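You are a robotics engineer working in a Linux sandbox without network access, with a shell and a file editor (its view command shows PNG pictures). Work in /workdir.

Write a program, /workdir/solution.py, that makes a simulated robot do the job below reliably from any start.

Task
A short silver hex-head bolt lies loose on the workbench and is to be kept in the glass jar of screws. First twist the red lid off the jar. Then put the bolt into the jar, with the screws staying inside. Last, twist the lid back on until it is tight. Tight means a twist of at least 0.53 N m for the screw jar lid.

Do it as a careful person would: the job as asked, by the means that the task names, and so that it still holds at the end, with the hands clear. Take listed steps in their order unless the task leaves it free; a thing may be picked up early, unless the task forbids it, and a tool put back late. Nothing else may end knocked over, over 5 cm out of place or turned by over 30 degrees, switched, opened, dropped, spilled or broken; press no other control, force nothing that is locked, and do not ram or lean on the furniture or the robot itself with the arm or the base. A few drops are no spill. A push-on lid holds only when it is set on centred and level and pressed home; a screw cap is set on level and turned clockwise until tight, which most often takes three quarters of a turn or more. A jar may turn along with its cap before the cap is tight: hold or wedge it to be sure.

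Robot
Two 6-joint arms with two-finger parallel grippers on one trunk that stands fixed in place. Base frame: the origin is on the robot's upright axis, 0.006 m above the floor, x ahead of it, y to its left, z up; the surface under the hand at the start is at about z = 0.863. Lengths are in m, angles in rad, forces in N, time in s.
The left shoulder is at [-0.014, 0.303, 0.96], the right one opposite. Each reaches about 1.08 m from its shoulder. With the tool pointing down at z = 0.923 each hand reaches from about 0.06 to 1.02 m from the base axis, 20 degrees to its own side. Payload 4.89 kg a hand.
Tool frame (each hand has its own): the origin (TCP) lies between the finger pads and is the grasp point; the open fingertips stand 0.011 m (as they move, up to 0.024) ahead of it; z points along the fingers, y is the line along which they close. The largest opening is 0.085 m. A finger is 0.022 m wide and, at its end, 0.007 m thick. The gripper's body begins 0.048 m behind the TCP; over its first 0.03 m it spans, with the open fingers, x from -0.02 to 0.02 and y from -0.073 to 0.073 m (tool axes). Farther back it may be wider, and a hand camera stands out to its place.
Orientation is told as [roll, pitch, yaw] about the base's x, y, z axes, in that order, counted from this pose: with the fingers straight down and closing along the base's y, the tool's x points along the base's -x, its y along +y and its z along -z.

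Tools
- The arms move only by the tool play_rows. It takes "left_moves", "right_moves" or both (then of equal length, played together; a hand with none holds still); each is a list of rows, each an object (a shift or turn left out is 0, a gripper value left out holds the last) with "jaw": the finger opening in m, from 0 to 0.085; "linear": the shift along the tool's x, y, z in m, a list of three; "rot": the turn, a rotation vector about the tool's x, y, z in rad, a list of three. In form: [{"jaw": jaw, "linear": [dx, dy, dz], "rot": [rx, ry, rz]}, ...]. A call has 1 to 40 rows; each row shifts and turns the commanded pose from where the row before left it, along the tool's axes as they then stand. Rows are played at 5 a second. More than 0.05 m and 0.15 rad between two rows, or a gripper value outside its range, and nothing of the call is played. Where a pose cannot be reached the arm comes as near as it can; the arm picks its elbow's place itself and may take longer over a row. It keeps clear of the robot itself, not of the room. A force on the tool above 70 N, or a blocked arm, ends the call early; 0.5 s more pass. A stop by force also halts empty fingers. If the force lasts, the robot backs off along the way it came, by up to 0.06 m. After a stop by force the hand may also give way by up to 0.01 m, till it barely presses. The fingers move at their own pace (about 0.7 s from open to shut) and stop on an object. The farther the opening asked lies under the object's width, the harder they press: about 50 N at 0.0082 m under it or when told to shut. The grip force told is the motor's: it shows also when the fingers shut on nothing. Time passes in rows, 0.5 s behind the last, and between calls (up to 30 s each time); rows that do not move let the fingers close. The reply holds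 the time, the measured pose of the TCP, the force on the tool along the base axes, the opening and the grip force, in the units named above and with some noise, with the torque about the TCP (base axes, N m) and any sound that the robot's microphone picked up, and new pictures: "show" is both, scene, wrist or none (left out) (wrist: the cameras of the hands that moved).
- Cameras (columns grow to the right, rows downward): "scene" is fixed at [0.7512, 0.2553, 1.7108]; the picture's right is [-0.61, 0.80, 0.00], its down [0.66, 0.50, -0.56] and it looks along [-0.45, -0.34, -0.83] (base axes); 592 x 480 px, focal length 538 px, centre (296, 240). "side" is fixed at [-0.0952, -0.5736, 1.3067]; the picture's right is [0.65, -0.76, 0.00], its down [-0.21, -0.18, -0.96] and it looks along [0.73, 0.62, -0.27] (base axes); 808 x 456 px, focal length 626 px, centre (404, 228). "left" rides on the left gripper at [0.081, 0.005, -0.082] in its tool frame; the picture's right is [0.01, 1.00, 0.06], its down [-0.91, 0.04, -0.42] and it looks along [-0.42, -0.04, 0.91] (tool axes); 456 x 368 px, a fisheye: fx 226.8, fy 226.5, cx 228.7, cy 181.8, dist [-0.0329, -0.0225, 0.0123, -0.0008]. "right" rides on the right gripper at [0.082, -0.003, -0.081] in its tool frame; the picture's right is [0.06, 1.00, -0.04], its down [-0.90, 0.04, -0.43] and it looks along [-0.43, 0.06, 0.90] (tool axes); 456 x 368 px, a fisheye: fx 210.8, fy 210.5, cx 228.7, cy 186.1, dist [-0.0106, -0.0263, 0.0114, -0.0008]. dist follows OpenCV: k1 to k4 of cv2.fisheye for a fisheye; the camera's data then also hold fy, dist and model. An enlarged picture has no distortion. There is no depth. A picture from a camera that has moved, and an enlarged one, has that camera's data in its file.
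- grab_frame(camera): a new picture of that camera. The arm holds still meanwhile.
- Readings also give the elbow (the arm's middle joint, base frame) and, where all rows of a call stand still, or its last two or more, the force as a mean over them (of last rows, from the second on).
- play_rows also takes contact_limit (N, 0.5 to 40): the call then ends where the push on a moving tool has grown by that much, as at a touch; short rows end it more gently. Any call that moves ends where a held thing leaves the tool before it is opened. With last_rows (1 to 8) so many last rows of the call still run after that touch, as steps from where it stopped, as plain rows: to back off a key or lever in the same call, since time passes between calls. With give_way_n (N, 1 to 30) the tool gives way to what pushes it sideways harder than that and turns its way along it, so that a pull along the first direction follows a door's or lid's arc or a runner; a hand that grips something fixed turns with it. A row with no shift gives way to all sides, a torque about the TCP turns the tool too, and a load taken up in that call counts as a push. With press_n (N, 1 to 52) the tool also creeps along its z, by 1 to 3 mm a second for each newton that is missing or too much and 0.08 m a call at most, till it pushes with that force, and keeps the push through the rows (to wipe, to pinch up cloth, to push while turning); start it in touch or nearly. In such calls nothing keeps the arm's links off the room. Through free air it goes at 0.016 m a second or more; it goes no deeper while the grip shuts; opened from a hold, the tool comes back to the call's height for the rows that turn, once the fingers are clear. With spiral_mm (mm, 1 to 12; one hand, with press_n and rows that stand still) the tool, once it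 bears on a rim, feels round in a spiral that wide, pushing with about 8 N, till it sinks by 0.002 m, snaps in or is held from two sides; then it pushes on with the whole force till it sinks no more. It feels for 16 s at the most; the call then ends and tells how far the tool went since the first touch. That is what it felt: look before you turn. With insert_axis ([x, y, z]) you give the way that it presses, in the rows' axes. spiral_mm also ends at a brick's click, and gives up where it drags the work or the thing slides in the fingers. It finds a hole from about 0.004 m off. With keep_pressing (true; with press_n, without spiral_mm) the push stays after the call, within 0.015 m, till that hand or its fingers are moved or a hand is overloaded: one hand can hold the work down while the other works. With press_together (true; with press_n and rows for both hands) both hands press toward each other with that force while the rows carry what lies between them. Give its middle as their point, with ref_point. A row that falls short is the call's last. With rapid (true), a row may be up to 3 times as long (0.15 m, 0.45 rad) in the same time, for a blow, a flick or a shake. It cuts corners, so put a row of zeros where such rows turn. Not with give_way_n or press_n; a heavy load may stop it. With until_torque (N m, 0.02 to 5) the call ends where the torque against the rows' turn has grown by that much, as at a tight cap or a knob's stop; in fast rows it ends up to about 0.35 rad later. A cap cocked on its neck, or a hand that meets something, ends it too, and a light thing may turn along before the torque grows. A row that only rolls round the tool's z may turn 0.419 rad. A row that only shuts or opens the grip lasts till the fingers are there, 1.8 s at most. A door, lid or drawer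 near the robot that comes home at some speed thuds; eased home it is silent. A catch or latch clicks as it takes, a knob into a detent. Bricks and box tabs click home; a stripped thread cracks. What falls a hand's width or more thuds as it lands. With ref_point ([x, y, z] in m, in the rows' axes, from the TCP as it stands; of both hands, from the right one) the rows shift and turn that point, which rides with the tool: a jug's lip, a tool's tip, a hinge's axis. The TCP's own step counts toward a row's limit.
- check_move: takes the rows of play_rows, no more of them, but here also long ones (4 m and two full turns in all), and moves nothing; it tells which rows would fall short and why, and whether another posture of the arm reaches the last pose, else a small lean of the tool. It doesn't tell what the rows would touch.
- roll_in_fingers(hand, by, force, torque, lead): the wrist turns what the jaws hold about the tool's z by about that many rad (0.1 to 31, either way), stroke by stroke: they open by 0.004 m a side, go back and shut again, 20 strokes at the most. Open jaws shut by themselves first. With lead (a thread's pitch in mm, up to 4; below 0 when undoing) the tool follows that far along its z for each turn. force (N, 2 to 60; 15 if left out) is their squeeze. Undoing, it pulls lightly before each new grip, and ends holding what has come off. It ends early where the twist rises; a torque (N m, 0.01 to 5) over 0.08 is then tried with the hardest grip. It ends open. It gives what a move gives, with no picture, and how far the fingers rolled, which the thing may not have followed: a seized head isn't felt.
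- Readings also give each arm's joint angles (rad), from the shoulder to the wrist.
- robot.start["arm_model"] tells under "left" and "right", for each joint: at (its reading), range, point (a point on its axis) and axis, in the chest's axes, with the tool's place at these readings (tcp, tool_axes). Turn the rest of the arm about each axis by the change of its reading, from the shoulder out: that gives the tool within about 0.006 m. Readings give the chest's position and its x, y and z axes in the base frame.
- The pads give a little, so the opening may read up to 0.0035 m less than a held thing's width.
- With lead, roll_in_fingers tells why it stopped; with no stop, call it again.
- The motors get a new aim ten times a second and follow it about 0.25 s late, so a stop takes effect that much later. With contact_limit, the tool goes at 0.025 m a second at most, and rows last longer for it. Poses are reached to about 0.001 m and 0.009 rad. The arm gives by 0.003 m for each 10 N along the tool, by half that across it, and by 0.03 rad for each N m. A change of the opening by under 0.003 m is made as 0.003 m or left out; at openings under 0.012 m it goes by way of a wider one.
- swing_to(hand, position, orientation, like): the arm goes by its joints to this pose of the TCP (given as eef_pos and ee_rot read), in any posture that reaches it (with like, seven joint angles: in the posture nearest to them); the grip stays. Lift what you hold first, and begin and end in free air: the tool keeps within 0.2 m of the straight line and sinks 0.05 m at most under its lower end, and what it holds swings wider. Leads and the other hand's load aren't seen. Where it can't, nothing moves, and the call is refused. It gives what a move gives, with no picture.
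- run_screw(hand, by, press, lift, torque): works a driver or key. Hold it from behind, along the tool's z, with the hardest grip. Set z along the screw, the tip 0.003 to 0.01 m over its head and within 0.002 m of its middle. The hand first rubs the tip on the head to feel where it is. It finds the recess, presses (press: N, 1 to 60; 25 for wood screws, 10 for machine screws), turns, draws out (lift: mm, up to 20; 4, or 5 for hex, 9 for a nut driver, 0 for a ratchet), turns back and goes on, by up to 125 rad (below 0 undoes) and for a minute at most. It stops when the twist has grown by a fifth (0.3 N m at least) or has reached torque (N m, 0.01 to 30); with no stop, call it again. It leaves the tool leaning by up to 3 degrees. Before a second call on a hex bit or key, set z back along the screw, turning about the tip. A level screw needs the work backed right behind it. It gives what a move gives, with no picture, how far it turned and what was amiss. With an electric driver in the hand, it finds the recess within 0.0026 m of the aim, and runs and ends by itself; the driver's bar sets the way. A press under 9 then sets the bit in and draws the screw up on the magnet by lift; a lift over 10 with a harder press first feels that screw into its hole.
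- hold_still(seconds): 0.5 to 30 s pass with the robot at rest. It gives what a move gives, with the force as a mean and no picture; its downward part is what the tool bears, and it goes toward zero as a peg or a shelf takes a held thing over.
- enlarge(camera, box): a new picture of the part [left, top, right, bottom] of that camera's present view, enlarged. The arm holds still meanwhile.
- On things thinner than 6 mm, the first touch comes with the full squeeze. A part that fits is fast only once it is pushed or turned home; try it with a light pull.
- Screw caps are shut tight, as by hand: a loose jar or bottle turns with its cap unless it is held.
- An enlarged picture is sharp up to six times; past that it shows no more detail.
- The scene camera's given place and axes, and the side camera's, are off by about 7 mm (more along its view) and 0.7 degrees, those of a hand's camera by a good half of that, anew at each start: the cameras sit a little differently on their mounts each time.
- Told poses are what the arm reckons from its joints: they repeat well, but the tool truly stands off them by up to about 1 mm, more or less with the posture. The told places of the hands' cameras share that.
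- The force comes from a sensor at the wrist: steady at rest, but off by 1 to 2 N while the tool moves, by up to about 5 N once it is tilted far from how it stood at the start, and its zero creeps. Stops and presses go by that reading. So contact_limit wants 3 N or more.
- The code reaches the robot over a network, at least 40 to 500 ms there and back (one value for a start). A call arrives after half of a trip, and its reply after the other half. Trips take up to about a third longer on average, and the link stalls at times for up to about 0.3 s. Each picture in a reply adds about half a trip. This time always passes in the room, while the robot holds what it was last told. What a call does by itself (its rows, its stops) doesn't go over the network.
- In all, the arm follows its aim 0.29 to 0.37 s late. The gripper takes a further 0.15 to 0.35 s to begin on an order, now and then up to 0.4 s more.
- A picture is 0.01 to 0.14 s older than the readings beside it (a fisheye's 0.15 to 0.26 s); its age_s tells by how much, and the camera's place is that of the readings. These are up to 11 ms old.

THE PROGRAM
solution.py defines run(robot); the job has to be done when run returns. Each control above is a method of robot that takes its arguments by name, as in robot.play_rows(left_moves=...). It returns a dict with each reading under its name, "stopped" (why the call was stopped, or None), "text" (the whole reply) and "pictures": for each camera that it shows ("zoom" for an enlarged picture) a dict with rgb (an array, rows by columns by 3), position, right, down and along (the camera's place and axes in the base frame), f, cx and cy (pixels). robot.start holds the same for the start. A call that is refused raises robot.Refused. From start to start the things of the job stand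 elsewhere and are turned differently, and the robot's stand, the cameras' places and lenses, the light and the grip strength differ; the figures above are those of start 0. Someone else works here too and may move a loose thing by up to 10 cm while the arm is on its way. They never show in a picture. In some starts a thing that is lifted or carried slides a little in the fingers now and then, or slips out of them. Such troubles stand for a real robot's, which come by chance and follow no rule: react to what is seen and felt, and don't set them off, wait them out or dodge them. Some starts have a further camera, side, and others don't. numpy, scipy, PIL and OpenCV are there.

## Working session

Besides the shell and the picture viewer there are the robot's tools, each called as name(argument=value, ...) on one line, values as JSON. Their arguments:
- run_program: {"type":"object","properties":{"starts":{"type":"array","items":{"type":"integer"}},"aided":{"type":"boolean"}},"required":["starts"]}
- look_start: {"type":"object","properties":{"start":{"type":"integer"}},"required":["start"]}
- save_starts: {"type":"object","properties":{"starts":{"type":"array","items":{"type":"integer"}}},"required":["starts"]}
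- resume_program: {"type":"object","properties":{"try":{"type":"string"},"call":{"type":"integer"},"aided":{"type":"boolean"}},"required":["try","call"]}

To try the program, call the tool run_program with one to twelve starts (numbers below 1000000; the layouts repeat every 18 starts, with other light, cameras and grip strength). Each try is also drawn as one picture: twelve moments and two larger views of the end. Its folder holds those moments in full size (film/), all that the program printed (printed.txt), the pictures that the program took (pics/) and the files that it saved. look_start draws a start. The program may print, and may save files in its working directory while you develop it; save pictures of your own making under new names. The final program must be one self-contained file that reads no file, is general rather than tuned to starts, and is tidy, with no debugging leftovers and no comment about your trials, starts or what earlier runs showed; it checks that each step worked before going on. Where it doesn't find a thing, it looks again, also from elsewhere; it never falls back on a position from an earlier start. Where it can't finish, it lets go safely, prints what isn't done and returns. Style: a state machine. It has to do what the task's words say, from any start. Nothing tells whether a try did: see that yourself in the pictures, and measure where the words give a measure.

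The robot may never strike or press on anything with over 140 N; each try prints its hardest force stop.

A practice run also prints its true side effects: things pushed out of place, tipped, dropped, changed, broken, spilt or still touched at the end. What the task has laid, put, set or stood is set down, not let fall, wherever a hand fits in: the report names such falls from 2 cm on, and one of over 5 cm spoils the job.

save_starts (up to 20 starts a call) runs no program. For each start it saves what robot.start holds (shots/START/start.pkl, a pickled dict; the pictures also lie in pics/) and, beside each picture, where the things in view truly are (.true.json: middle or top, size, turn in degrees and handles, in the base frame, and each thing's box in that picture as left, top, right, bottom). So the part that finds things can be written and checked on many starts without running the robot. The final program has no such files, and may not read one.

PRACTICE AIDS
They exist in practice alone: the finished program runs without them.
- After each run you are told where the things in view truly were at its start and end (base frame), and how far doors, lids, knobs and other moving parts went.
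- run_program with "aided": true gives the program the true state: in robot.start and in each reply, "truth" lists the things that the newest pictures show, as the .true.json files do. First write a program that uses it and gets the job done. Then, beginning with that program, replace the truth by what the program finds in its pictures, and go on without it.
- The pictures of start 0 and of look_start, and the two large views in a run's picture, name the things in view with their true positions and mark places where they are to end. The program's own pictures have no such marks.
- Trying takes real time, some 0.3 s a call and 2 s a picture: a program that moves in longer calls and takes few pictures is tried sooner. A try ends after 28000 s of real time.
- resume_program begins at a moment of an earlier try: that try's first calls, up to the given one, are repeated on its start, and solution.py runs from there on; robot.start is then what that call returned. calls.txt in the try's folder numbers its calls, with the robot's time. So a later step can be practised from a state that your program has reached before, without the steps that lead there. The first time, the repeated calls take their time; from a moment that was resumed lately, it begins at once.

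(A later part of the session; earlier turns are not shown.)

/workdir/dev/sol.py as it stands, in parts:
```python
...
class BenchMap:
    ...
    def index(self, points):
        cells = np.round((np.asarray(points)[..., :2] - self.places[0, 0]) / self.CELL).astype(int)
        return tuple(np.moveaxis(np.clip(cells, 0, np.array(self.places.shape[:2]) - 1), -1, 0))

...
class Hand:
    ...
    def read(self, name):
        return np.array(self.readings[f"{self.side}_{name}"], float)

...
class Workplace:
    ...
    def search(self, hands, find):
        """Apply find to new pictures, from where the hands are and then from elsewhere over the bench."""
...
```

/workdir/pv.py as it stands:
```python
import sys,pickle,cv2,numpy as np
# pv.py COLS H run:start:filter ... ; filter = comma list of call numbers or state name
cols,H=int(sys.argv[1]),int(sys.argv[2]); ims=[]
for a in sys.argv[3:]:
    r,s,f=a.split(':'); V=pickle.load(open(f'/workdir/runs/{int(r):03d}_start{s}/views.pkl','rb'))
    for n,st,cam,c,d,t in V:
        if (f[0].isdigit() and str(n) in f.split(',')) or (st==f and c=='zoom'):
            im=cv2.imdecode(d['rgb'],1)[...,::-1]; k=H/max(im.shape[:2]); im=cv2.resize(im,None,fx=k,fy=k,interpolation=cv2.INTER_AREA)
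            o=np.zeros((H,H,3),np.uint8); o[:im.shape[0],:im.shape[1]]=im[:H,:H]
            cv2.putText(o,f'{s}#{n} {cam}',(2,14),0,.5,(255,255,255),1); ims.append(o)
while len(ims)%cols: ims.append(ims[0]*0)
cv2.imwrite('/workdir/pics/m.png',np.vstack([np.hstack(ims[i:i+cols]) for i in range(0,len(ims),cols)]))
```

run_program(starts=[22,30,37,41,46,52,53,38,40,42], aided=true)

```text
start 22: the program ran to its end; ended at 354 s after 172 calls; force stops 0; side effects: none; picture: runs/019_start22/film.png
truly, at the start (base frame, m): screw jar middle [0.486, -0.072, 0.916], turned -137.0 degrees; short hex bolt middle [0.624, 0.118, 0.875], turned 141.0 degrees; screw jar lid middle [0.486, -0.072, 0.961], turned -137.0 degrees; steel nail middle [0.69, 0.307, 0.93], slid to 0.0 (shut 0.0, open 0.021); cordless screwdriver bit middle [0.729, -0.411, 1.032], turned to -0.0 degrees (shut 0.0, open 360.0); pine block middle [0.651, -0.237, 0.887], turned -7.0 degrees; cork sanding block middle [0.608, -0.336, 0.883], turned 8.0 degrees; oak block middle [0.655, -0.147, 0.887], turned 0.0 degrees
truly, at the end (base frame, m): screw jar middle [0.485, -0.073, 0.916], turned -141.0 degrees; short hex bolt middle [0.484, -0.066, 0.901], turned 93.0 degrees; screw jar lid middle [0.485, -0.073, 0.961], turned -94.0 degrees; oak block middle [0.655, -0.147, 0.887], turned 0.0 degrees; beech block middle [0.658, -0.057, 0.887], turned 2.0 degrees; pine block middle [0.651, -0.237, 0.887], turned -7.0 degrees; cork sanding block middle [0.608, -0.336, 0.883], turned 8.0 degrees; joiner mallet middle [0.806, 0.029, 0.895], turned 173.0 degrees; steel nail middle [0.69, 0.307, 0.93], slid to 0.0 (shut 0.0, open 0.021); copper nail middle [0.692, 0.377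, 0.93], slid to 0.0 (shut 0.0, open 0.021)
truly, parts that move: steel nail slides from 0 (shut) to 21 (open) mm: 0 at the start, 0 to 0 on the way, 0 at the end; cordless screwdriver bit turns from 0 (shut) to 360 (open) degrees: -0 at the start, -0 to -0 on the way, -0 at the end; joiner bench bit drawer slides from 0 (shut) to 336 (open) mm: 0 at the start, 0 to 0 on the way, 0 at the end; copper nail slides from 0 (shut) to 21 (open) mm: 0 at the start, 0 to 0 on the way, 0 at the end; joiner bench marking drawer slides from 0 (shut) to 336 (open) mm: 0 at the start, 0 to 0 on the way, 0 at the end
Done: the bolt is in the jar and the lid is tight.

start 30: the program ran to its end; ended at 379 s after 151 calls; force stops 0; side effects: screw jar tipped; screw jar was pushed out of place; picture: runs/019_start30/film.png
truly, at the start (base frame, m): screw jar middle [0.484, -0.305, 0.911], turned 177.0 degrees; short hex bolt middle [0.592, 0.239, 0.87], turned -109.0 degrees; screw jar lid middle [0.484, -0.305, 0.956], turned 177.0 degrees
truly, at the end (base frame, m): screw jar middle [0.23, -0.296, 0.541], turned 115.0 degrees; short hex bolt middle [0.24, -0.304, 0.53], turned -165.0 degrees; cork sanding block middle [0.675, -0.431, 0.878], turned 6.0 degrees; pine block middle [0.723, -0.334, 0.882], turned -10.0 degrees; oak block middle [0.729, -0.244, 0.882], turned -3.0 degrees; beech block middle [0.736, -0.155, 0.882], turned 0.0 degrees
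truly, parts that move: cordless screwdriver bit turns from 0 (shut) to 360 (open) degrees: -0 at the start, -0 to -0 on the way, -0 at the end; joiner bench fixings drawer slides from 0 (shut) to 336 (open) mm: 0 at the start, 0 to 0 on the way, 0 at the end; joiner bench bit drawer slides from 0 (shut) to 336 (open) mm: 0 at the start, 0 to 0 on the way, 0 at the end; joiner bench marking drawer slides from 0 (shut) to 336 (open) mm: 0 at the start, 0 to 0 on the way, 0 at the end; walnut peg slides from 0 (shut) to 21 (open) mm: 0 at the start, 0 to 0 on the way, 0 at the end; steel nail slides from 0 (shut) to 21 (open) mm: 0 at the start, 0 to 0 on the way, 0 at the end; copper nail slides from 0 (shut) to 21 (open) mm: 0 at the start, 0 to 0 on the way, 0 at the end
Done: the bolt is in the jar and the lid is tight.

start 37: the program ran to its end; ended at 278 s after 124 calls; force stops 0; side effects: none; picture: runs/019_start37/film.png
truly, at the start (base frame, m): screw jar middle [0.42, -0.247, 0.925], turned 34.0 degrees; short hex bolt middle [0.459, 0.03, 0.884], turned 51.0 degrees; screw jar lid middle [0.42, -0.247, 0.97], turned 34.0 degrees; cordless screwdriver bit middle [0.663, -0.482, 1.041], turned to -0.0 degrees (shut 0.0, open 360.0); cork sanding block middle [0.546, -0.4, 0.892], turned 5.0 degrees; pine block middle [0.595, -0.304, 0.896], turned -11.0 degrees
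truly, at the end (base frame, m): screw jar middle [0.42, -0.248, 0.925], turned 34.0 degrees; short hex bolt middle [0.425, -0.242, 0.906], turned 67.0 degrees; screw jar lid middle [0.42, -0.248, 0.97], turned 83.0 degrees; oak block middle [0.603, -0.215, 0.896], turned -3.0 degrees; pine block middle [0.595, -0.304, 0.896], turned -11.0 degrees; cork sanding block middle [0.546, -0.4, 0.892], turned 5.0 degrees; beech block middle [0.611, -0.125, 0.896], turned -1.0 degrees; cordless screwdriver bit middle [0.663, -0.482, 1.041], turned to -0.0 degrees (shut 0.0, open 360.0); nailing block middle [0.666, 0.272, 0.901], turned 85.0 degrees
truly, parts that move: cordless screwdriver bit turns from 0 (shut) to 360 (open) degrees: -0 at the start, -0 to -0 on the way, -0 at the end; copper nail slides from 0 (shut) to 21 (open) mm: 0 at the start, 0 to 0 on the way, 0 at the end; steel nail slides from 0 (shut) to 21 (open) mm: 0 at the start, 0 to 0 on the way, 0 at the end; joiner bench bit drawer slides from 0 (shut) to 336 (open) mm: 0 at the start, 0 to 0 on the way, 0 at the end; joiner bench fixings drawer slides from 0 (shut) to 336 (open) mm: 0 at the start, 0 to 0 on the way, 0 at the end; cordless screwdriver trigger slides from 0 (shut) to 8 (open) mm: -0 at the start, -0 to -0 on the way, -0 at the end; joiner bench marking drawer slides from 0 (shut) to 336 (open) mm: 0 at the start, 0 to 0 on the way, 0 at the end
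Done: the bolt is in the jar and the lid is tight.

start 41: the program ran to its end; ended at 427 s after 191 calls; force stops 0; side effects: none; picture: runs/019_start41/film.png
truly, at the start (base frame, m): screw jar middle [0.529, 0.017, 0.917], turned -99.0 degrees; short hex bolt middle [0.534, 0.183, 0.876], turned -110.0 degrees; screw jar lid middle [0.529, 0.017, 0.962], turned -99.0 degrees
truly, at the end (base frame, m): screw jar middle [0.527, 0.016, 0.917], turned -100.0 degrees; short hex bolt middle [0.525, 0.023, 0.901], turned 110.0 degrees; screw jar lid middle [0.527, 0.016, 0.962], turned -64.0 degrees; beech block middle [0.801, -0.159, 0.888], turned 3.0 degrees
truly, parts that move: steel nail slides from 0 (shut) to 21 (open) mm: 0 at the start, 0 to 0 on the way, 0 at the end; joiner bench bit drawer slides from 0 (shut) to 336 (open) mm: 0 at the start, 0 to 0 on the way, 0 at the end; copper nail slides from 0 (shut) to 21 (open) mm: 0 at the start, 0 to 0 on the way, 0 at the end; joiner bench marking drawer slides from 0 (shut) to 336 (open) mm: 0 at the start, 0 to 0 on the way, 0 at the end
Done: the bolt is in the jar and the lid is tight.

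start 46: the program ran to its end; ended at 299 s after 120 calls; force stops 0; side effects: none; picture: runs/019_start46/film.png
truly, at the start (base frame, m): screw jar middle [0.456, -0.045, 0.926], turned 46.0 degrees; short hex bolt middle [0.597, 0.288, 0.885], turned 163.0 degrees; screw jar lid middle [0.456, -0.045, 0.971], turned 46.0 degrees; steel nail middle [0.785, 0.333, 0.94], slid to 0.0 (shut 0.0, open 0.021)
truly, at the end (base frame, m): screw jar middle [0.455, -0.046, 0.926], turned 44.0 degrees; short hex bolt middle [0.452, -0.037, 0.908], turned 148.0 degrees; screw jar lid middle [0.455, -0.046, 0.971], turned 83.0 degrees; oak block middle [0.738, -0.12, 0.897], turned -2.0 degrees; pine block middle [0.733, -0.21, 0.897], turned -9.0 degrees; cork sanding block middle [0.687, -0.307, 0.893], turned 7.0 degrees
truly, parts that move: steel nail slides from 0 (shut) to 21 (open) mm: 0 at the start, 0 to 0 on the way, 0 at the end; cordless screwdriver bit turns from 0 (shut) to 360 (open) degrees: -0 at the start, -0 to -0 on the way, -0 at the end; joiner bench bit drawer slides from 0 (shut) to 336 (open) mm: 0 at the start, 0 to 0 on the way, 0 at the end; joiner bench marking drawer slides from 0 (shut) to 336 (open) mm: 0 at the start, 0 to 0 on the way, 0 at the end; walnut peg slides from 0 (shut) to 21 (open) mm: 0 at the start, 0 to 0 on the way, 0 at the end
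Done: the bolt is in the jar and the lid is tight.

start 52: the program ran to its end; ended at 280 s after 120 calls; force stops 0; side effects: none; picture: runs/019_start52/film.png
truly, at the start (base frame, m): screw jar middle [0.56, -0.172, 0.923], turned -73.0 degrees; short hex bolt middle [0.562, 0.063, 0.882], turned 147.0 degrees; screw jar lid middle [0.56, -0.172, 0.968], turned -73.0 degrees; cordless screwdriver bit middle [0.757, -0.52, 1.039], turned to -0.0 degrees (shut 0.0, open 360.0); cork sanding block middle [0.641, -0.437, 0.89], turned 4.0 degrees; pine block middle [0.69, -0.341, 0.894], turned -11.0 degrees; oak block middle [0.699, -0.252, 0.894], turned -4.0 degrees
truly, at the end (base frame, m): screw jar middle [0.56, -0.172, 0.923], turned -74.0 degrees; short hex bolt middle [0.559, -0.164, 0.907], turned 117.0 degrees; screw jar lid middle [0.56, -0.172, 0.968], turned -22.0 degrees; beech block middle [0.689, -0.151, 0.894], turned -17.0 degrees; oak block middle [0.699, -0.252, 0.894], turned -4.0 degrees; pine block middle [0.69, -0.341, 0.894], turned -11.0 degrees; cork sanding block middle [0.641, -0.437, 0.89], turned 4.0 degrees; joiner mallet middle [0.861, -0.086, 0.902], turned 169.0 degrees; cordless screwdriver bit middle [0.757, -0.52, 1.039], turned to -0.0 degrees (shut 0.0, open 360.0)
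truly, parts that move: cordless screwdriver bit turns from 0 (shut) to 360 (open) degrees: -0 at the start, -0 to -0 on the way, -0 at the end; steel nail slides from 0 (shut) to 21 (open) mm: 0 at the start, 0 to 0 on the way, 0 at the end; joiner bench bit drawer slides from 0 (shut) to 336 (open) mm: 0 at the start, 0 to 0 on the way, 0 at the end; copper nail slides from 0 (shut) to 21 (open) mm: 0 at the start, 0 to 0 on the way, 0 at the end; joiner bench marking drawer slides from 0 (shut) to 336 (open) mm: 0 at the start, 0 to 0 on the way, 0 at the end
Done: the bolt is in the jar and the lid is tight.

start 53: the program ran to its end; ended at 286 s after 137 calls; force stops 0; side effects: none; picture: runs/019_start53/film.png
truly, at the start (base frame, m): screw jar middle [0.501, -0.148, 0.925], turned 141.0 degrees; short hex bolt middle [0.631, 0.212, 0.884], turned 176.0 degrees; screw jar lid middle [0.501, -0.148, 0.97], turned 141.0 degrees
truly, at the end (base frame, m): screw jar middle [0.501, -0.149, 0.925], turned 140.0 degrees; short hex bolt middle [0.497, -0.141, 0.906], turned 96.0 degrees; screw jar lid middle [0.501, -0.149, 0.97], turned -170.0 degrees; oak block middle [0.654, -0.161, 0.896], turned 2.0 degrees; beech block middle [0.655, -0.072, 0.896], turned 2.0 degrees; pine block middle [0.677, -0.253, 0.896], turned -9.0 degrees; cork sanding block middle [0.631, -0.35, 0.892], turned 6.0 degrees; cordless screwdriver bit middle [0.75, -0.429, 1.041], turned to -0.0 degrees (shut 0.0, open 360.0); joiner mallet middle [0.779, 0.018, 0.991], turned -9.0 degrees
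truly, parts that move: cordless screwdriver bit turns from 0 (shut) to 360 (open) degrees: -0 at the start, -0 to -0 on the way, -0 at the end; joiner bench bit drawer slides from 0 (shut) to 336 (open) mm: 0 at the start, 0 to 0 on the way, 0 at the end; joiner bench fixings drawer slides from 0 (shut) to 336 (open) mm: 0 at the start, 0 to 0 on the way, 0 at the end; steel nail slides from 0 (shut) to 21 (open) mm: 0 at the start, 0 to 0 on the way, 0 at the end; joiner bench marking drawer slides from 0 (shut) to 336 (open) mm: 0 at the start, 0 to 0 on the way, 0 at the end; walnut peg slides from 0 (shut) to 21 (open) mm: 0 at the start, 0 to 0 on the way, 0 at the end; copper nail slides from 0 (shut) to 21 (open) mm: 0 at the start, 0 to 0 on the way, 0 at the end
Done: the bolt is in the jar and the lid is tight.

start 38: the program ran to its end; ended at 258 s after 122 calls; force stops 0; side effects: none; picture: runs/019_start38/film.png
truly, at the start (base frame, m): screw jar middle [0.501, 0.032, 0.92], turned 70.0 degrees; short hex bolt middle [0.677, 0.156, 0.88], turned 160.0 degrees; screw jar lid middle [0.501, 0.032, 0.965], turned 70.0 degrees
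truly, at the end (base frame, m): screw jar middle [0.5, 0.033, 0.92], turned 69.0 degrees; short hex bolt middle [0.496, 0.041, 0.908], turned 142.0 degrees; screw jar lid middle [0.5, 0.033, 0.965], turned 118.0 degrees; beech block middle [0.806, 0.039, 0.891], turned 10.0 degrees; oak block middle [0.815, -0.05, 0.891], turned 8.0 degrees
truly, parts that move: joiner bench bit drawer slides from 0 (shut) to 336 (open) mm: 0 at the start, 0 to 0 on the way, 0 at the end; steel nail slides from 0 (shut) to 21 (open) mm: 0 at the start, 0 to 0 on the way, 0 at the end; joiner bench marking drawer slides from 0 (shut) to 336 (open) mm: 0 at the start, 0 to 0 on the way, 0 at the end; copper nail slides from 0 (shut) to 21 (open) mm: 0 at the start, 0 to 0 on the way, 0 at the end
Done: the bolt is in the jar and the lid is tight.

start 40: the program ran to its end; ended at 273 s after 123 calls; force stops 0; side effects: none; picture: runs/019_start40/film.png
truly, at the start (base frame, m): screw jar middle [0.486, -0.072, 0.916], turned -137.0 degrees; short hex bolt middle [0.624, 0.118, 0.875], turned 141.0 degrees; screw jar lid middle [0.486, -0.072, 0.961], turned -137.0 degrees; steel nail middle [0.69, 0.307, 0.93], slid to 0.0 (shut 0.0, open 0.021); joiner mallet middle [0.806, 0.029, 0.895], turned 173.0 degrees; nailing block middle [0.691, 0.342, 0.892], turned 88.0 degrees; beech block middle [0.658, -0.057, 0.887], turned 2.0 degrees; cross-pein hammer middle [0.817, 0.172, 0.879], turned -179.0 degrees; cordless screwdriver bit middle [0.729, -0.411, 1.032], turned to -0.0 degrees (shut 0.0, open 360.0); oak block middle [0.655, -0.147, 0.887], turned 0.0 degrees; pine block middle [0.651, -0.237, 0.887], turned -7.0 degrees; cork sanding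 block middle [0.608, -0.336, 0.883], turned 8.0 degrees
truly, at the end (base frame, m): screw jar middle [0.487, -0.074, 0.916], turned -139.0 degrees; short hex bolt middle [0.481, -0.068, 0.902], turned 120.0 degrees; screw jar lid middle [0.487, -0.074, 0.961], turned -89.0 degrees; oak block middle [0.655, -0.147, 0.887], turned 0.0 degrees; beech block middle [0.658, -0.057, 0.887], turned 2.0 degrees; pine block middle [0.651, -0.237, 0.887], turned -7.0 degrees; cork sanding block middle [0.608, -0.336, 0.883], turned 8.0 degrees; joiner mallet middle [0.806, 0.029, 0.895], turned 173.0 degrees; steel nail middle [0.69, 0.307, 0.93], slid to 0.0 (shut 0.0, open 0.021); copper nail middle [0.692, 0.377, 0.93], slid to 0.0 (shut 0.0, open 0.021); cordless screwdriver bit middle [0.729, -0.411, 1.032], turned to -0.0 degrees (shut 0.0, open 360.0)
truly, parts that move: steel nail slides from 0 (shut) to 21 (open) mm: 0 at the start, 0 to 0 on the way, 0 at the end; cordless screwdriver bit turns from 0 (shut) to 360 (open) degrees: -0 at the start, -0 to -0 on the way, -0 at the end; joiner bench bit drawer slides from 0 (shut) to 336 (open) mm: 0 at the start, 0 to 0 on the way, 0 at the end; copper nail slides from 0 (shut) to 21 (open) mm: 0 at the start, 0 to 0 on the way, 0 at the end; joiner bench fixings drawer slides from 0 (shut) to 336 (open) mm: 0 at the start, 0 to 0 on the way, 0 at the end; joiner bench marking drawer slides from 0 (shut) to 336 (open) mm: 0 at the start, 0 to 0 on the way, 0 at the end
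Done: the bolt is in the jar and the lid is tight.

start 42: the program ran to its end; ended at 288 s after 135 calls; force stops 0; side effects: none; picture: runs/019_start42/film.png
truly, at the start (base frame, m): screw jar middle [0.587, 0.004, 0.925], turned 162.0 degrees; short hex bolt middle [0.617, 0.187, 0.884], turned 169.0 degrees; copper nail middle [0.662, 0.341, 0.938], slid to 0.0 (shut 0.0, open 0.021); steel nail middle [0.716, 0.296, 0.938], slid to 0.0 (shut 0.0, open 0.021); nailing block middle [0.689, 0.318, 0.901], turned 140.0 degrees; screw jar lid middle [0.587, 0.004, 0.97], turned 162.0 degrees; zinc hinge screw head middle [0.772, 0.457, 0.934], turned to 0.0 degrees (shut 0.0, open 2880.0); zinc hinge screw middle [0.772, 0.457, 0.921], slid to 0.0 (shut 0.0, open 0.016); bench brush middle [0.546, 0.563, 0.9], turned 21.0 degrees; hinge board middle [0.774, 0.487, 0.9], turned 86.0 degrees; oak block middle [0.654, -0.216, 0.896], turned -2.0 degrees; beech block middle [0.684, -0.127, 0.896], turned -10.0 degrees; pine block middle [0.647, -0.306, 0.896], turned -10.0 degrees; small toy wheel drawer middle [0.99, 0.322, 1.253], slid to 0.0 (shut 0.0, open 0.115); walnut peg middle [0.892, 0.27, 0.919], slid to 0.0 (shut 0.0, open 0.021); small knob drawer middle [0.982, 0.197, 1.253], slid to 0.0 (shut 0.0, open 0.115)
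truly, at the end (base frame, m): screw jar middle [0.588, 0.003, 0.925], turned 160.0 degrees; short hex bolt middle [0.58, 0.007, 0.905], turned 118.0 degrees; screw jar lid middle [0.588, 0.003, 0.97], turned -167.0 degrees; beech block middle [0.684, -0.127, 0.896], turned -10.0 degrees; joiner mallet middle [0.751, -0.036, 0.991], turned -9.0 degrees; oak block middle [0.654, -0.216, 0.896], turned -2.0 degrees; cross-pein hammer middle [0.828, 0.097, 0.888], turned 179.0 degrees; pine block middle [0.647, -0.306, 0.896], turned -10.0 degrees; copper nail middle [0.662, 0.341, 0.938], slid to 0.0 (shut 0.0, open 0.021); steel nail middle [0.716, 0.296, 0.938], slid to 0.0 (shut 0.0, open 0.021); nailing block middle [0.689, 0.318, 0.901], turned 140.0 degrees; joiner bench bit drawer middle [0.585, -0.084, 0.69], slid to 0.0 (shut 0.0, open 0.336)
truly, parts that move: copper nail slides from 0 (shut) to 21 (open) mm: 0 at the start, 0 to 0 on the way, 0 at the end; steel nail slides from 0 (shut) to 21 (open) mm: 0 at the start, 0 to 0 on the way, 0 at the end; zinc hinge screw head turns from 0 (shut) to 2880 (open) degrees: 0 at the start, 0 to 0 on the way, 0 at the end; zinc hinge screw slides from 0 (shut) to 16 (open) mm: 0 at the start, 0 to 0 on the way, 0 at the end; small toy wheel drawer slides from 0 (shut) to 115 (open) mm: 0 at the start, 0 to 0 on the way, 0 at the end; walnut peg slides from 0 (shut) to 21 (open) mm: 0 at the start, 0 to 0 on the way, 0 at the end; small knob drawer slides from 0 (shut) to 115 (open) mm: 0 at the start, 0 to 0 on the way, 0 at the end; joiner bench bit drawer slides from 0 (shut) to 336 (open) mm: 0 at the start, 0 to 0 on the way, 0 at the end
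Done: the bolt is in the jar and the lid is tight.
```

```bash
cd /workdir && python3 sm.py 19 | cut -c1-330; grep -h '^letgo' runs/019_*/log.txt runs/018_*/log.txt | tr '\n' ' '; echo; ./lg 19 30 v | awk '/STATE finish/{f=1} f' | sed 's/bolt\[[^ ]* //' | cut -c1-220; echo; ./lg 19 30 v | awk '/STATE hold_jar/{f=1} /STATE unscrew/{f=0} f' | sed 's/bolt\[[^ ]* //' | cut -c1-220
```

```text
22 sv mj hj un pk lk lb tb lb tb in lk tl se ti fi  tw ['1.18 33 4.81'] seat [11.1, 11.1, 2.4] slid [] add ['0.70'] boltMOVED0.05@62 !EXTRA #113 {'the left tool went since the first touch': [0.001, -0.001, -0.0083]}  3 (left hand): it sank and t 354.0 OK
30 sv mj hj un pk lk lb RL lb RL lb tb in lk tl se ti fi  tw ['1.13 6 4.77'] seat [12.1, 12.1, 3.4] slid [] add ['0.87'] jarMOVED0.05@30 lidMOVED0.05@30 boltMOVED0.06@59 boltMOVED0.04@78 jarMOVED0.05@138 boltMOVED0.05@138 lidMOVED0.05@138 jarMOVED0.05@150 boltMOVED0.05@150 lidMOVED0.05@150 !EXTRA #120 {'the left tool went since 
37 sv mj hj un pk lk lb tb in lk tl se ti fi  tw ['1.12 7 4.78'] seat [11.6, 11.6, 3.1] slid [] add ['0.86'] !EXTRA #97 {'the left tool went since the first touch': [0.0006, 0.0001, -0.0083]}  3 (left hand): it sank and t 277.5 OK
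38 sv mj hj un pk lk lb tb in lk tl se ti fi  tw ['1.16 6 4.76'] seat [3.7] slid [] add ['1.01'] t 257.5 OK
40 sv mj hj un pk lk lb tb in lk tl se ti fi  tw ['1.18 6 4.76'] seat [2.9] slid [] add ['0.77'] t 273.1 OK
41 sv mj hj un pk lk lb RL lb lb lk lb RL lb tb in lk hj lk tl se ti fi  tw ['1.15 6 4.77'] seat [4.0] slid [] add ['0.69'] boltMOVED0.10@58 boltMOVED0.06@112 t 426.6 OK
42 sv mj hj un pk lk lb RL lb tb in lk tl se ti fi  tw ['1.13 6 4.77'] seat [2.0] slid [[0, 0, -4, -31]] add ['1.01'] boltMOVED0.13@66 t 288.4 OK
46 sv mj hj un pk lk lb tb in lk tl se ti fi  tw ['1.00 6 4.77'] seat [11.3, 11.1, 2.8] slid [] add ['0.97'] !EXTRA #94 {'the left tool went since the first touch': [0.0004, -0.0001, 0.0]} None !lag [ 0.0006 -0.0003 -0.0083] t 298.4 OK
52 sv mj hj un pk lk lb tb in lk tl se ti fi  tw ['1.17 6 4.77'] seat [2.1] slid [[0, 0, -6, -14]] add ['1.07'] !lag [-0.0018 -0.0027  0.0035] t 280.1 OK
53 sv mj hj un pk lk lb RL lb tb in lk tl se ti fi  tw ['1.14 6 4.77'] seat [12.4, 12.4, 3.8] slid [] add ['0.87'] !EXTRA #112 {'the left tool went since the first touch': [0.0005, -0.0003, -0.0083]}  3 (left hand): it sank a t 285.4 OK
letgo [ 0.0001 -0.0006  0.0018] letgo [-0.0007  0.0085 -0.0148] letgo [-0.0008  0.0027 -0.0156] letgo [ 0.     -0.0001  0.0003] letgo [ 0.     -0.0007  0.    ] letgo [0.     0.0004 0.0001] letgo None letgo [-0.      0.0012 -0.0007] letgo [ 0.0001 -0.0004  0.0011] letgo [ 0.     -0.      0.0005] letgo [ 0.     -0.      0.0005] letgo [ 0.0001 -0.0011  0.003 ] letgo None letgo [ 0.0001 -0.0004  0.0026] letgo [ 0.0003 -0.0019  0.0056] letgo None letgo [-0.0001 -0.0011 -0.0012] letgo None letgo [ 0.0002 -0.0013  0.0037] letgo None letgo [0.     0.     0.0005] letgo [-0.     -0.0001 -0.0001] letgo None letgo [ 0.0002 -0.0011  0.0032] 
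STATE finish  #135 t=347.5 J[.467,-.259,.911]y176t0  lid[.467,-.259,.956]y-128t0
  .136 353.2 l n23 [.3612,.2994,1.1941] q6 -.045 w.0768 g.2 f[-.8,-.3,-2.1] tz.0 J[.466,-.259,.911]y176t0  lid[.467,-.259,.956]y-128t0
  .137 354.8 l n3 [.3599,.2997,1.192] q6 -.051 w.0768 g.0 f[-.7,-.3,-1.3] tz.01 J[.466,-.259,.911]y176t0  lid[.467,-.259,.956]y-128t0
slide [ .0171 -.047  -.    ]
  .138 357.8 r n10 [.4811,-.3046,.9209] q6 .042 w.0696 g47.2 f[.6,-1.1,-.4] tz.14 J[.483,-.306,.911]y176t0  lid[.483,-.306,.956]y-128t0
  .140 360.1 r n3 [.4817,-.3056,.9212] q6 .042 w.0728 g.0 f[1.0,-1.4,.0] tz.14 J[.476,-.306,.911]y176t0  lid[.476,-.306,.956]y-128t0
  .141 361.7 r n3 [.4815,-.3057,.9211] q6 .042 w.0768 g.9 f[.6,-1.4,-.3] tz.13 J[.473,-.307,.911]y176t0  lid[.473,-.307,.956]y-128t0
  .142 363.7 r n3 [.4816,-.3056,.9211] q6 .042 w.0732 g.2 f[.7,-1.4,-.3] tz.14 J[.473,-.304,.911]y176t0  lid[.473,-.304,.956]y-127t0
  .143 365.7 r n3 [.4815,-.3056,.9211] q6 .042 w.0852 g.2 f[.8,-1.6,-.3] tz.18 J[.466,-.308,.911]y173t0  lid[.466,-.308,.956]y-131t0
letgo [-.0007  .0085 -.0148]
  .145 368.4 r n3 [.4815,-.3056,.9211] q6 .042 w.0732 g.1 f[.8,-1.4,-.2] tz.18 J[.469,-.301,.911]y176t0  lid[.469,-.301,.956]y-127t0
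  .146 370.0 r n3 [.4814,-.3056,.9212] q6 .042 w.0772 g.0 f[.6,-1.5,-.5] tz.18 J[.469,-.302,.911]y176t0  lid[.469,-.302,.956]y-128t0
  .147 371.8 r n3 [.4814,-.3055,.9212] q6 .042 w.0732 g.1 f[.6,-1.4,-.1] tz.17 J[.468,-.303,.911]y174t0  lid[.468,-.303,.956]y-129t0
  .148 373.8 r n3 [.4814,-.3055,.9212] q6 .042 w.0852 g.0 f[1.1,-1.0,-.3] tz.11 J[.468,-.303,.911]y174t0  lid[.468,-.303,.956]y-129t0
letgo [-.0008  .0027 -.0156]
  .150 376.6 r n6 [.4149,-.2808,.9214] q6 .063 w.0852 g.0 f[.9,-1.6,-.4] tz.19 J[.421,-.292,.911]y168t0  lid[.421,-.292,.956]y-135t0
  .151 379.1 r n7 [.4144,-.2818,1.1118] q6 .065 w.0852 g.1 f[.6,-1.4,-.9] tz.18 J[.291,-.297,.82]y135t57  lid[.253,-.293,.845]y-136t57
STATE end  #151 t=379.1 J[.291,-.297,.82]y135t57  lid[.253,-.293,.845]y-136t57
cpu 8.6853

STATE hold_jar  #19 t=39.6 J[.484,-.305,.911]y177t0  lid[.484,-.305,.956]y177t0
  .20 41.2 l n3 [.3606,.3001,1.1921] q6 -.047 w.0852 g.0 f[-.5,.3,-.7] tz.03 J[.484,-.305,.911]y177t0  lid[.484,-.305,.956]y177t0
  .21 46.9 r n0 [.4162,-.281,1.1112] q6 .054 w.0852 g.0 f[1.2,-1.6,.0] tz.19 J[.484,-.305,.911]y177t0  lid[.484,-.305,.956]y177t0
  .22 48.1 r n1 [.4164,-.2805,1.111] q6 .054 w.0852 g.0 f[.9,-1.6,-.2] tz.2 J[.484,-.305,.911]y177t0  lid[.484,-.305,.956]y177t0
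bearing -.3500 [ .497 -.335  .     2.269  .291 -2.417  .054]
  .25 51.2 r n4 [.4157,-.281,1.021] q6 .052 w.0852 g.0 f[.8,-1.5,-.4] tz.22 J[.484,-.305,.911]y177t0  lid[.484,-.305,.956]y177t0
  .26 57.2 r n25 [.4167,-.2805,.9209] q6 .054 w.0852 g.1 f[1.0,-1.3,-.3] tz.18 J[.484,-.305,.911]y177t0  lid[.484,-.305,.956]y177t0
side [ .4924 -.3076  .9641] [ .0004 -.0005  .0087]
  .28 62.5 r n18 [.4822,-.3045,.9208] q6 .037 w.0852 g.1 f[.2,-1.6,-.6] tz.23 J[.484,-.305,.911]y177t0  lid[.484,-.305,.956]y177t0
  .29 64.5 r n3 [.4822,-.3045,.9209] q6 .037 w.0696 g47.6 f[.3,-1.6,1.6] tz.2 J[.484,-.305,.911]y177t0  lid[.484,-.305,.956]y177t0
slide [-.0171  .047   .    ]
  .30 67.6 r n10 [.4648,-.2579,.9208] q6 .054 w.0696 g47.7 f[.9,-1.1,.3] tz.12 J[.467,-.259,.911]y177t0  lid[.467,-.259,.956]y177t0
```

```bash
cd /workdir && python3 pv.py 3 368 19:30:finish 19:37:finish; ls runs/019_start30/film
```

```text
00_0s.png
01_19s.png
02_37s.png
03_62s.png
04_81s.png
05_113s.png
06_139s.png
07_174s.png
08_206s.png
09_261s.png
10_315s.png
11_379s.pngTraceback (most recent call last):
  File "/workdir/pv.py", line 12, in <module>
    cv2.imwrite('/workdir/pics/m.png',np.vstack([np.hstack(ims[i:i+cols]) for i in range(0,len(ims),cols)]))
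                                      ~~~~~~~~~^^^^^^^^^^^^^^^^^^^^^^^^^^^^^^^^^^^^^^^^^^^^^^^^^^^^^^^^^^^^
    return _nx.concatenate(arrs, 0, dtype=dtype, casting=casting)
           ~~~~~~~~~~~~~~~^^^^^^^^^^^^^^^^^^^^^^^^^^^^^^^^^^^^^^^
ValueError: need at least one array to concatenate
```

View /workdir/pics/m.png

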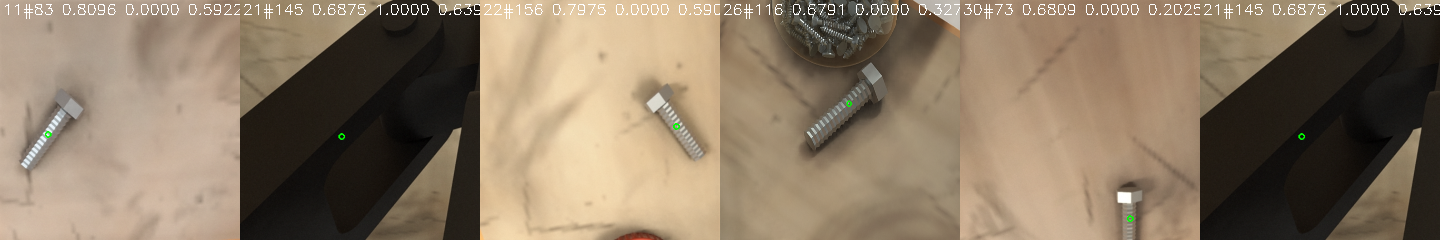

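```bash
cd /workdir && cat pv.py; python3 pv.py 3 400 19:30:139,144,149 19:53:$(grep 'STATE finish' runs/019_start53/log.txt | sed 's/.*#\([0-9]*\).*/\1/' | awk '{for(i=1;i<12;i++) printf "%s%d",(i>1?",":""),$1+i}'); python3 - <<'EOF'
import re,glob,ast,numpy as np
# jar's turn against the holder's bearing, holder's width and the jar's shift at release
for d in sorted(sum([glob.glob(f'/workdir/runs/{r:03d}_*') for r in (11,13,14,18,19)],[])):
    T=open(d+'/log.txt').read()
    if 'STATE finish' not in T: continue
    b=float(re.findall(r'^bearing (\S+)',T,re.M)[-1]); F=T[T.index('STATE finish'):].split('\n')
    R=[l for l in F if re.match(r'  \.\d+ \S+ r ',l)]
    J=lambda l:(lambda m:(np.array(ast.literal_eval(m[0])),int(m[1])))(re.findall(r'jar(\[[^]]*\])y(-?\d+)',l)[0])
    held=[l for l in T.split('\n') if re.match(r'  \.\d+ \S+ r ',l) and float(re.search(r' g([\d.]+)',l)[1])>10]
    last=[l for l in F if l in held] or [F[0]]
    opn=[l for l in R if float(re.search(r' w([\d.]+)',l)[1])>.08]
    s=J(opn[0])[0]-J(last[-1])[0]; u=np.array([np.cos(b),np.sin(b),0])
    print(d[5:].replace('_start','/'),'rel',round((J(last[-1])[1]-np.degrees(b))%90),re.search(r' w([\d.]+) g([\d.]+)',held[-1]).group(0),'along',round(s@u*1000),'side',round(s@np.cross([0,0,1],u)*1000),end=' | ')
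EOF
```

```text
import sys,pickle,cv2,numpy as np
# pv.py COLS H run:start:filter ... ; filter = comma list of call numbers or state name
cols,H=int(sys.argv[1]),int(sys.argv[2]); ims=[]
for a in sys.argv[3:]:
    r,s,f=a.split(':'); V=pickle.load(open(f'/workdir/runs/{int(r):03d}_start{s}/views.pkl','rb'))
    for n,st,cam,c,d,t in V:
        if (f[0].isdigit() and str(n) in f.split(',')) or (st==f and c=='zoom'):
            im=cv2.imdecode(d['rgb'],1)[...,::-1]; k=H/max(im.shape[:2]); im=cv2.resize(im,None,fx=k,fy=k,interpolation=cv2.INTER_AREA)
            o=np.zeros((H,H,3),np.uint8); o[:im.shape[0],:im.shape[1]]=im[:H,:H]
            cv2.putText(o,f'{s}#{n} {cam}',(2,14),0,.5,(255,255,255),1); ims.append(o)
while len(ims)%cols: ims.append(ims[0]*0)
cv2.imwrite('/workdir/pics/m.png',np.vstack([np.hstack(ims[i:i+cols]) for i in range(0,len(ims),cols)]))
dir/runs/011/1 rel 44  w0.0694 g57.8 along 0 side 0 | dir/runs/011/10 rel 22  w0.0712 g61.9 along 0 side 0 | dir/runs/011/11 rel 13  w0.07 g88.3 along 0 side 0 | dir/runs/011/12 rel 16  w0.0696 g62.6 along 0 side 0 | dir/runs/011/3 rel 63  w0.0711 g50.6 along 0 side 0 | dir/runs/011/4 rel 18  w0.0704 g87.6 along 0 side 0 | dir/runs/011/6 rel 48  w0.07 g81.6 along 0 side 0 | dir/runs/011/8 rel 83  w0.071 g61.6 along 0 side 0 | dir/runs/011/9 rel 40  w0.0705 g42.9 along 0 side 0 | dir/runs/013/13 rel 16  w0.0691 g48.2 along -1 side -1 | dir/runs/013/14 rel 45  w0.0693 g42.5 along -1 side 0 | dir/runs/013/15 rel 14  w0.0696 g79.3 along 0 side 0 | dir/runs/013/16 rel 74  w0.0695 g81.9 along 0 side 0 | dir/runs/013/17 rel 43  w0.0699 g82.3 along -1 side 0 | dir/runs/013/19 rel 44  w0.0696 g46.6 along 0 side -1 | dir/runs/013/2 rel 45  w0.0696 g86.6 along 0 side 0 | dir/runs/013/20 rel 44  w0.0696 g58.0 along 0 side -1 | dir/runs/013/21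 rel 63  w0.0713 g69.8 along 0 side 0 | dir/runs/013/23 rel 57  w0.0717 g36.0 along -1 side 0 | dir/runs/013/7 rel 88  w0.0716 g41.5 along 0 side 0 | dir/runs/014/18 rel 15  w0.069 g55.3 along -2 side 0 | dir/runs/014/19 rel 43  w0.07 g46.9 along 0 side 0 | dir/runs/014/21 rel 57  w0.0715 g70.0 along -1 side 2 | dir/runs/014/25 rel 86  w0.0715 g83.0 along 0 side 0 | dir/runs/014/27 rel 48  w0.0691 g83.1 along -9 side -4 | dir/runs/014/30 rel 16  w0.0696 g48.0 along -15 side -8 | dir/runs/014/31 rel 25  w0.0712 g81.5 along 0 side -2 | dir/runs/014/34 rel 2  w0.0716 g54.9 along 0 side 0 | dir/runs/018/36 rel 12  w0.0691 g90.5 along 0 side 0 | dir/runs/018/39 rel 63  w0.0712 g94.5 along -5 side -1 | dir/runs/018/45 rel 54  w0.071 g81.2 along 0 side 0 | dir/runs/018/49 rel 20  w0.0712 g46.3 along 0 side 0 | dir/runs/018/50 rel 44  w0.0691 g96.9 along -1 side 0 | dir/runs/018/53 rel 41  w0.0699 g36.8 along 0 side 0 | dir/runs/019/22 rel 16  w0.0705 g60.7 along 0 side 0 | dir/runs/019/30 rel 16  w0.0696 g47.2 along -15 side -8 | dir/runs/019/37 rel 43  w0.0701 g71.4 along 0 side 0 | dir/runs/019/38 rel 46  w0.0695 g49.3 along -1 side 0 | dir/runs/019/40 rel 18  w0.0699 g32.2 along 0 side 0 | dir/runs/019/41 rel 75  w0.0692 g91.4 along -1 side -1 | dir/runs/019/42 rel 47  w0.0698 g97.5 along 0 side 0 | dir/runs/019/46 rel 21  w0.0713 g80.1 along 0 side 0 | dir/runs/019/52 rel 2  w0.0718 g42.3 along 0 side 0 | dir/runs/019/53 rel 41  w0.0699 g37.0 along 0 side 0 | 
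```

View /workdir/pics/m.png

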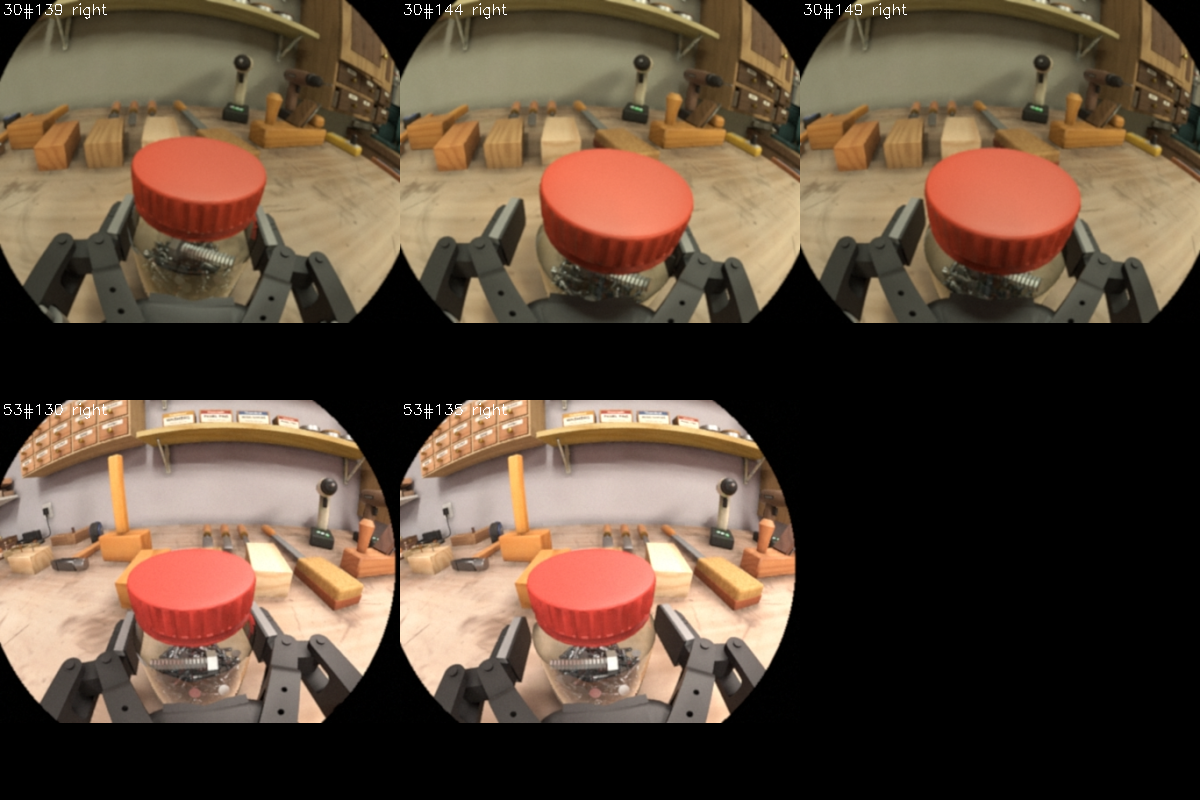

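```bash
cd /workdir && cat > dev/x1.py <<'EOF'
def run(robot):
    def go(tag, rows):
        r = robot.play_rows(right_moves=rows + [{}])
        j = [t for t in r.get('truth') or [] if t['name'] == 'screw jar']
        print(tag, r['right_eef_pos'], r['right_gripper_width'], r['right_force'], [(t['centre'], t['yaw'], t['tilt']) for t in j])
    robot.grab_frame(camera='right')
    for step in STEPS: go(str(step[0])[:44], step)
EOF
cat dev/x1.py > solution.py; cat >> solution.py <<'EOF'
STEPS = [[{'jaw': 0.085}, {}]] + [[{'linear': [0.002, 0, 0]}] * 3] * 6 + [[{'linear': [0.01, 0, 0]}] * 4]
EOF
```

```text
(no output)
```

resume_program(try="019_start30", call=138, aided=true)

```text
start 30: the program ran to its end; ended at 374 s after 9 calls; force stops 0; side effects: screw jar tipped; screw jar was pushed out of place; picture: runs/020_start30/film.png
truly, at the start (base frame, m): screw jar middle [0.484, -0.305, 0.911], turned 177.0 degrees; short hex bolt middle [0.592, 0.239, 0.87], turned -109.0 degrees; screw jar lid middle [0.484, -0.305, 0.956], turned 177.0 degrees
truly, at the end (base frame, m): screw jar middle [0.349, -0.348, 0.909], turned 140.0 degrees; short hex bolt middle [0.345, -0.354, 0.892], turned -177.0 degrees; screw jar lid middle [0.344, -0.347, 0.953], turned -163.0 degrees; cork sanding block middle [0.675, -0.431, 0.878], turned 6.0 degrees; pine block middle [0.723, -0.334, 0.882], turned -10.0 degrees; oak block middle [0.729, -0.244, 0.882], turned -3.0 degrees; beech block middle [0.736, -0.155, 0.882], turned 0.0 degrees; joiner bench fixings drawer middle [0.581, -0.512, 0.676], slid to 0.0 (shut 0.0, open 0.336); wooden smoothing plane middle [0.721, -0.635, 0.917], turned 91.0 degrees; joiner bench bit drawer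 middle [0.614, -0.063, 0.676], slid to 0.0 (shut 0.0, open 0.336); joiner mallet middle [0.887, -0.074, 0.89], turned 171.0 degrees
truly, parts that move: cordless screwdriver bit turns from 0 (shut) to 360 (open) degrees: -0 at the start, -0 to -0 on the way, -0 at the end; joiner bench fixings drawer slides from 0 (shut) to 336 (open) mm: 0 at the start, 0 to 0 on the way, 0 at the end; joiner bench bit drawer slides from 0 (shut) to 336 (open) mm: 0 at the start, 0 to 0 on the way, 0 at the end; joiner bench marking drawer slides from 0 (shut) to 336 (open) mm: 0 at the start, 0 to 0 on the way, 0 at the end; walnut peg slides from 0 (shut) to 21 (open) mm: 0 at the start, 0 to 0 on the way, 0 at the end
{'jaw': 0.085} [0.4815, -0.3052, 0.9213] 0.0848 [1.2, -1.2, -0.2] [([0.47, -0.31, 0.911], 176.0, 0)]
{'linear': [0.002, 0, 0]} [0.4814, -0.3053, 0.9272] 0.0848 [1.3, -1.3, -0.4] [([0.468, -0.309, 0.911], 175.0, 0)]
{'linear': [0.002, 0, 0]} [0.4814, -0.3053, 0.9332] 0.0848 [0.4, -1.4, -1.1] [([0.466, -0.308, 0.911], 175.0, 0)]
{'linear': [0.002, 0, 0]} [0.4824, -0.3049, 0.9394] 0.0848 [0.8, -1.2, -0.3] [([0.465, -0.307, 0.911], 175.0, 0)]
{'linear': [0.002, 0, 0]} [0.4821, -0.3053, 0.9457] 0.0848 [0.4, -1.8, 0.0] [([0.462, -0.31, 0.911], 174.0, 0)]
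{'linear': [0.002, 0, 0]} [0.4827, -0.3059, 0.9513] 0.0848 [1.0, -1.2, -0.5] [([0.462, -0.311, 0.911], 172.0, 0)]
{'linear': [0.002, 0, 0]} [0.483, -0.3056, 0.957] 0.0848 [0.2, -1.5, -1.3] [([0.462, -0.311, 0.911], 172.0, 0)]
{'linear': [0.01, 0, 0]} [0.4851, -0.3067, 0.9973] 0.0848 [1.1, -1.3, -0.5] [([0.386, -0.339, 0.911], 149.0, 0)]
```

```bash
cd /workdir && for d in runs/015_* runs/016_* runs/017_*; do echo "== $d"; cut -c1-170 $d/printed.txt | head -24; done; ./lg 14 27 v | awk '/STATE finish/{f=1} f' | sed 's/bolt\[[^ ]* //; s/lid\[.*//' | cut -c1-160;  ./lg 14 30 v | awk '/STATE finish/{f=1} f' | sed 's/bolt\[[^ ]* //; s/lid\[.*//' | cut -c1-160; ./lg 18 39 v | awk '/STATE finish/{f=1} f' | sed 's/bolt\[[^ ]* //; s/lid\[.*//' | cut -c1-160
```

```text
== runs/015_start30
== runs/016_start30
== runs/017_start22
STATE finish  #177 t=392.8 J[.594,-.1,.911]y161t1  
  .178 398.1 l n22 [.3611,.301,1.189] q6 -.059 w.076 g.1 f[1.0,-.6,-.4] tz-.05 J[.594,-.1,.911]y161t1  
  .179 399.6 l n3 [.36,.3006,1.1911] q6 -.042 w.076 g.1 f[.8,-.3,-.6] tz-.04 J[.594,-.1,.911]y161t1  
slide [ .0052 -.0295 -.    ]
  .180 401.6 r n6 [.5999,-.1297,.9213] q6 -.042 w.0691 g82.8 f[-2.2,-2.9,2.3] tz.16 J[.601,-.13,.911]y161t1  
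!lag [.0065 .0137 .0014]
!TROUBLE Traceback (most recent call last):
  File "solution.py",line 981,in run
    state = state()
  File "solution.py",line 1341,in finish
    self.withdraw_holder()
    ~~~~~~~~~~~~~~~~~~~~^^
  File "solution.py",line 1330,in withdraw_holder
    self.slide_jar(-shift)
    ~~~~~~~~~~~~~~^^^^^^^^
  File "solution.py",line 1079,in slide_jar
    raise Stuck("the jar couldn't be slid along the bench")
<run_path>.Stuck: the jar couldn't be slid along the bench

  .181 403.0 l n3 [.36,.3005,1.1911] q6 -.042 w.076 g.1 f[.4,-.4,-.6] tz-.04 J[.601,-.13,.911]y161t1  
slide [-.0117  .0159 -.0014]
  .182 404.6 r n4 [.588,-.114,.9209] q6 -.033 w.0691 g82.7 f[-1.1,-2.7,5.1] tz.12 J[.589,-.114,.911]y160t1  
slide [ .0052 -.0295 -.    ]
  .183 406.6 r n6 [.5925,-.1432,.9207] q6 -.038 w.0691 g83.1 f[-1.7,-.9,5.7] tz.06 J[.593,-.143,.911]y161t1  
  .184 408.4 r n3 [.5925,-.1432,.9208] q6 -.049 w.0851 g.1 f[-1.1,-1.8,3.0] tz.12 J[.586,-.15,.91]y159t0  
  .185 410.4 r n6 [.5321,-.1563,.9204] q6 -.051 w.0851 g.1 f[-.9,-1.9,2.8] tz.15 J[.583,-.149,.91]y156t0  
  .186 412.6 r n7 [.5316,-.1569,1.1099] q6 -.051 w.0851 g.1 f[-1.1,-1.9,1.7] tz.12 J[.583,-.149,.91]y156t0  
STATE end  #186 t=412.6 J[.583,-.149,.91]y156t0  
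cpu 9.9186
STATE finish  #171 t=400.6 J[.467,-.259,.911]y176t0  
  .172 406.4 l n23 [.3607,.2986,1.1952] q6 -.04 w.076 g.1 f[-1.3,.1,-1.5] tz.02 J[.467,-.259,.911]y176t0  
  .173 408.0 l n3 [.3608,.3008,1.1929] q6 -.052 w.076 g.1 f[-1.4,-.3,-1.4] tz.02 J[.467,-.259,.911]y176t0  
slide [ .0171 -.047  -.    ]
  .174 411.2 r n11 [.4816,-.3047,.9207] q6 .04 w.0696 g48.0 f[1.4,-1.0,-.2] tz.09 J[.483,-.306,.911]y176t0  
  .175 413.4 r n3 [.4818,-.3047,.9208] q6 .04 w.0855 g2.0 f[1.2,-1.0,.0] tz.12 J[.466,-.308,.911]y175t0  
  .176 415.6 r n6 [.4159,-.2806,.9204] q6 .059 w.0855 g1.9 f[1.7,-1.5,-.7] tz.17 J[.4,-.284,.911]y175t0  
  .177 418.1 r n7 [.4155,-.28,1.1104] q6 .061 w.0855 g1.7 f[1.2,-1.2,-3.9] tz.11 J[.4,-.283,1.101]y175t0  
STATE end  #177 t=418.1 J[.4,-.283,1.101]y175t0  
cpu 10.3831
STATE finish  #153 t=353.8 J[.487,-.042,.917]y-4t0  
  .154 359.3 l n22 [.358,.2993,1.1972] q6 -.04 w.0765 g.0 f[.0,.2,.3] tz.0 J[.487,-.042,.917]y-4t0  
  .155 360.9 l n3 [.3603,.2996,1.196] q6 -.04 w.0765 g.0 f[.3,.6,.1] tz.01 J[.487,-.042,.917]y-4t0  
  .157 363.1 r n3 [.4847,-.0426,.9264] q6 .005 w.0744 g.1 f[-2.8,-1.7,3.3] tz.02 J[.483,-.045,.916]y-5t0  
  .158 364.9 r n3 [.4847,-.0426,.9263] q6 .005 w.0784 g.0 f[-2.8,-2.0,3.4] tz.05 J[.483,-.045,.916]y-5t0  
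  .159 366.5 r n3 [.4847,-.0425,.9263] q6 .005 w.0744 g.0 f[-2.9,-1.7,3.4] tz.01 J[.483,-.045,.916]y-5t0  
  .160 368.3 r n3 [.4847,-.0426,.9263] q6 .005 w.0853 g.1 f[-3.0,-1.6,3.3] tz-.02 J[.483,-.045,.916]y-5t0  
letgo [-.0001 -.0011 -.0012]
  .162 370.9 r n6 [.4207,-.0694,.926] q6 .009 w.0853 g.0 f[-2.9,-2.0,3.3] tz.06 J[.483,-.045,.916]y-5t0  
  .163 373.3 r n7 [.4196,-.0693,1.1162] q6 .009 w.0853 g.0 f[-3.4,-2.0,2.7] tz.02 J[.483,-.045,.916]y-5t0  
STATE end  #163 t=373.3 J[.483,-.045,.916]y-5t0  
cpu 11.3617
```

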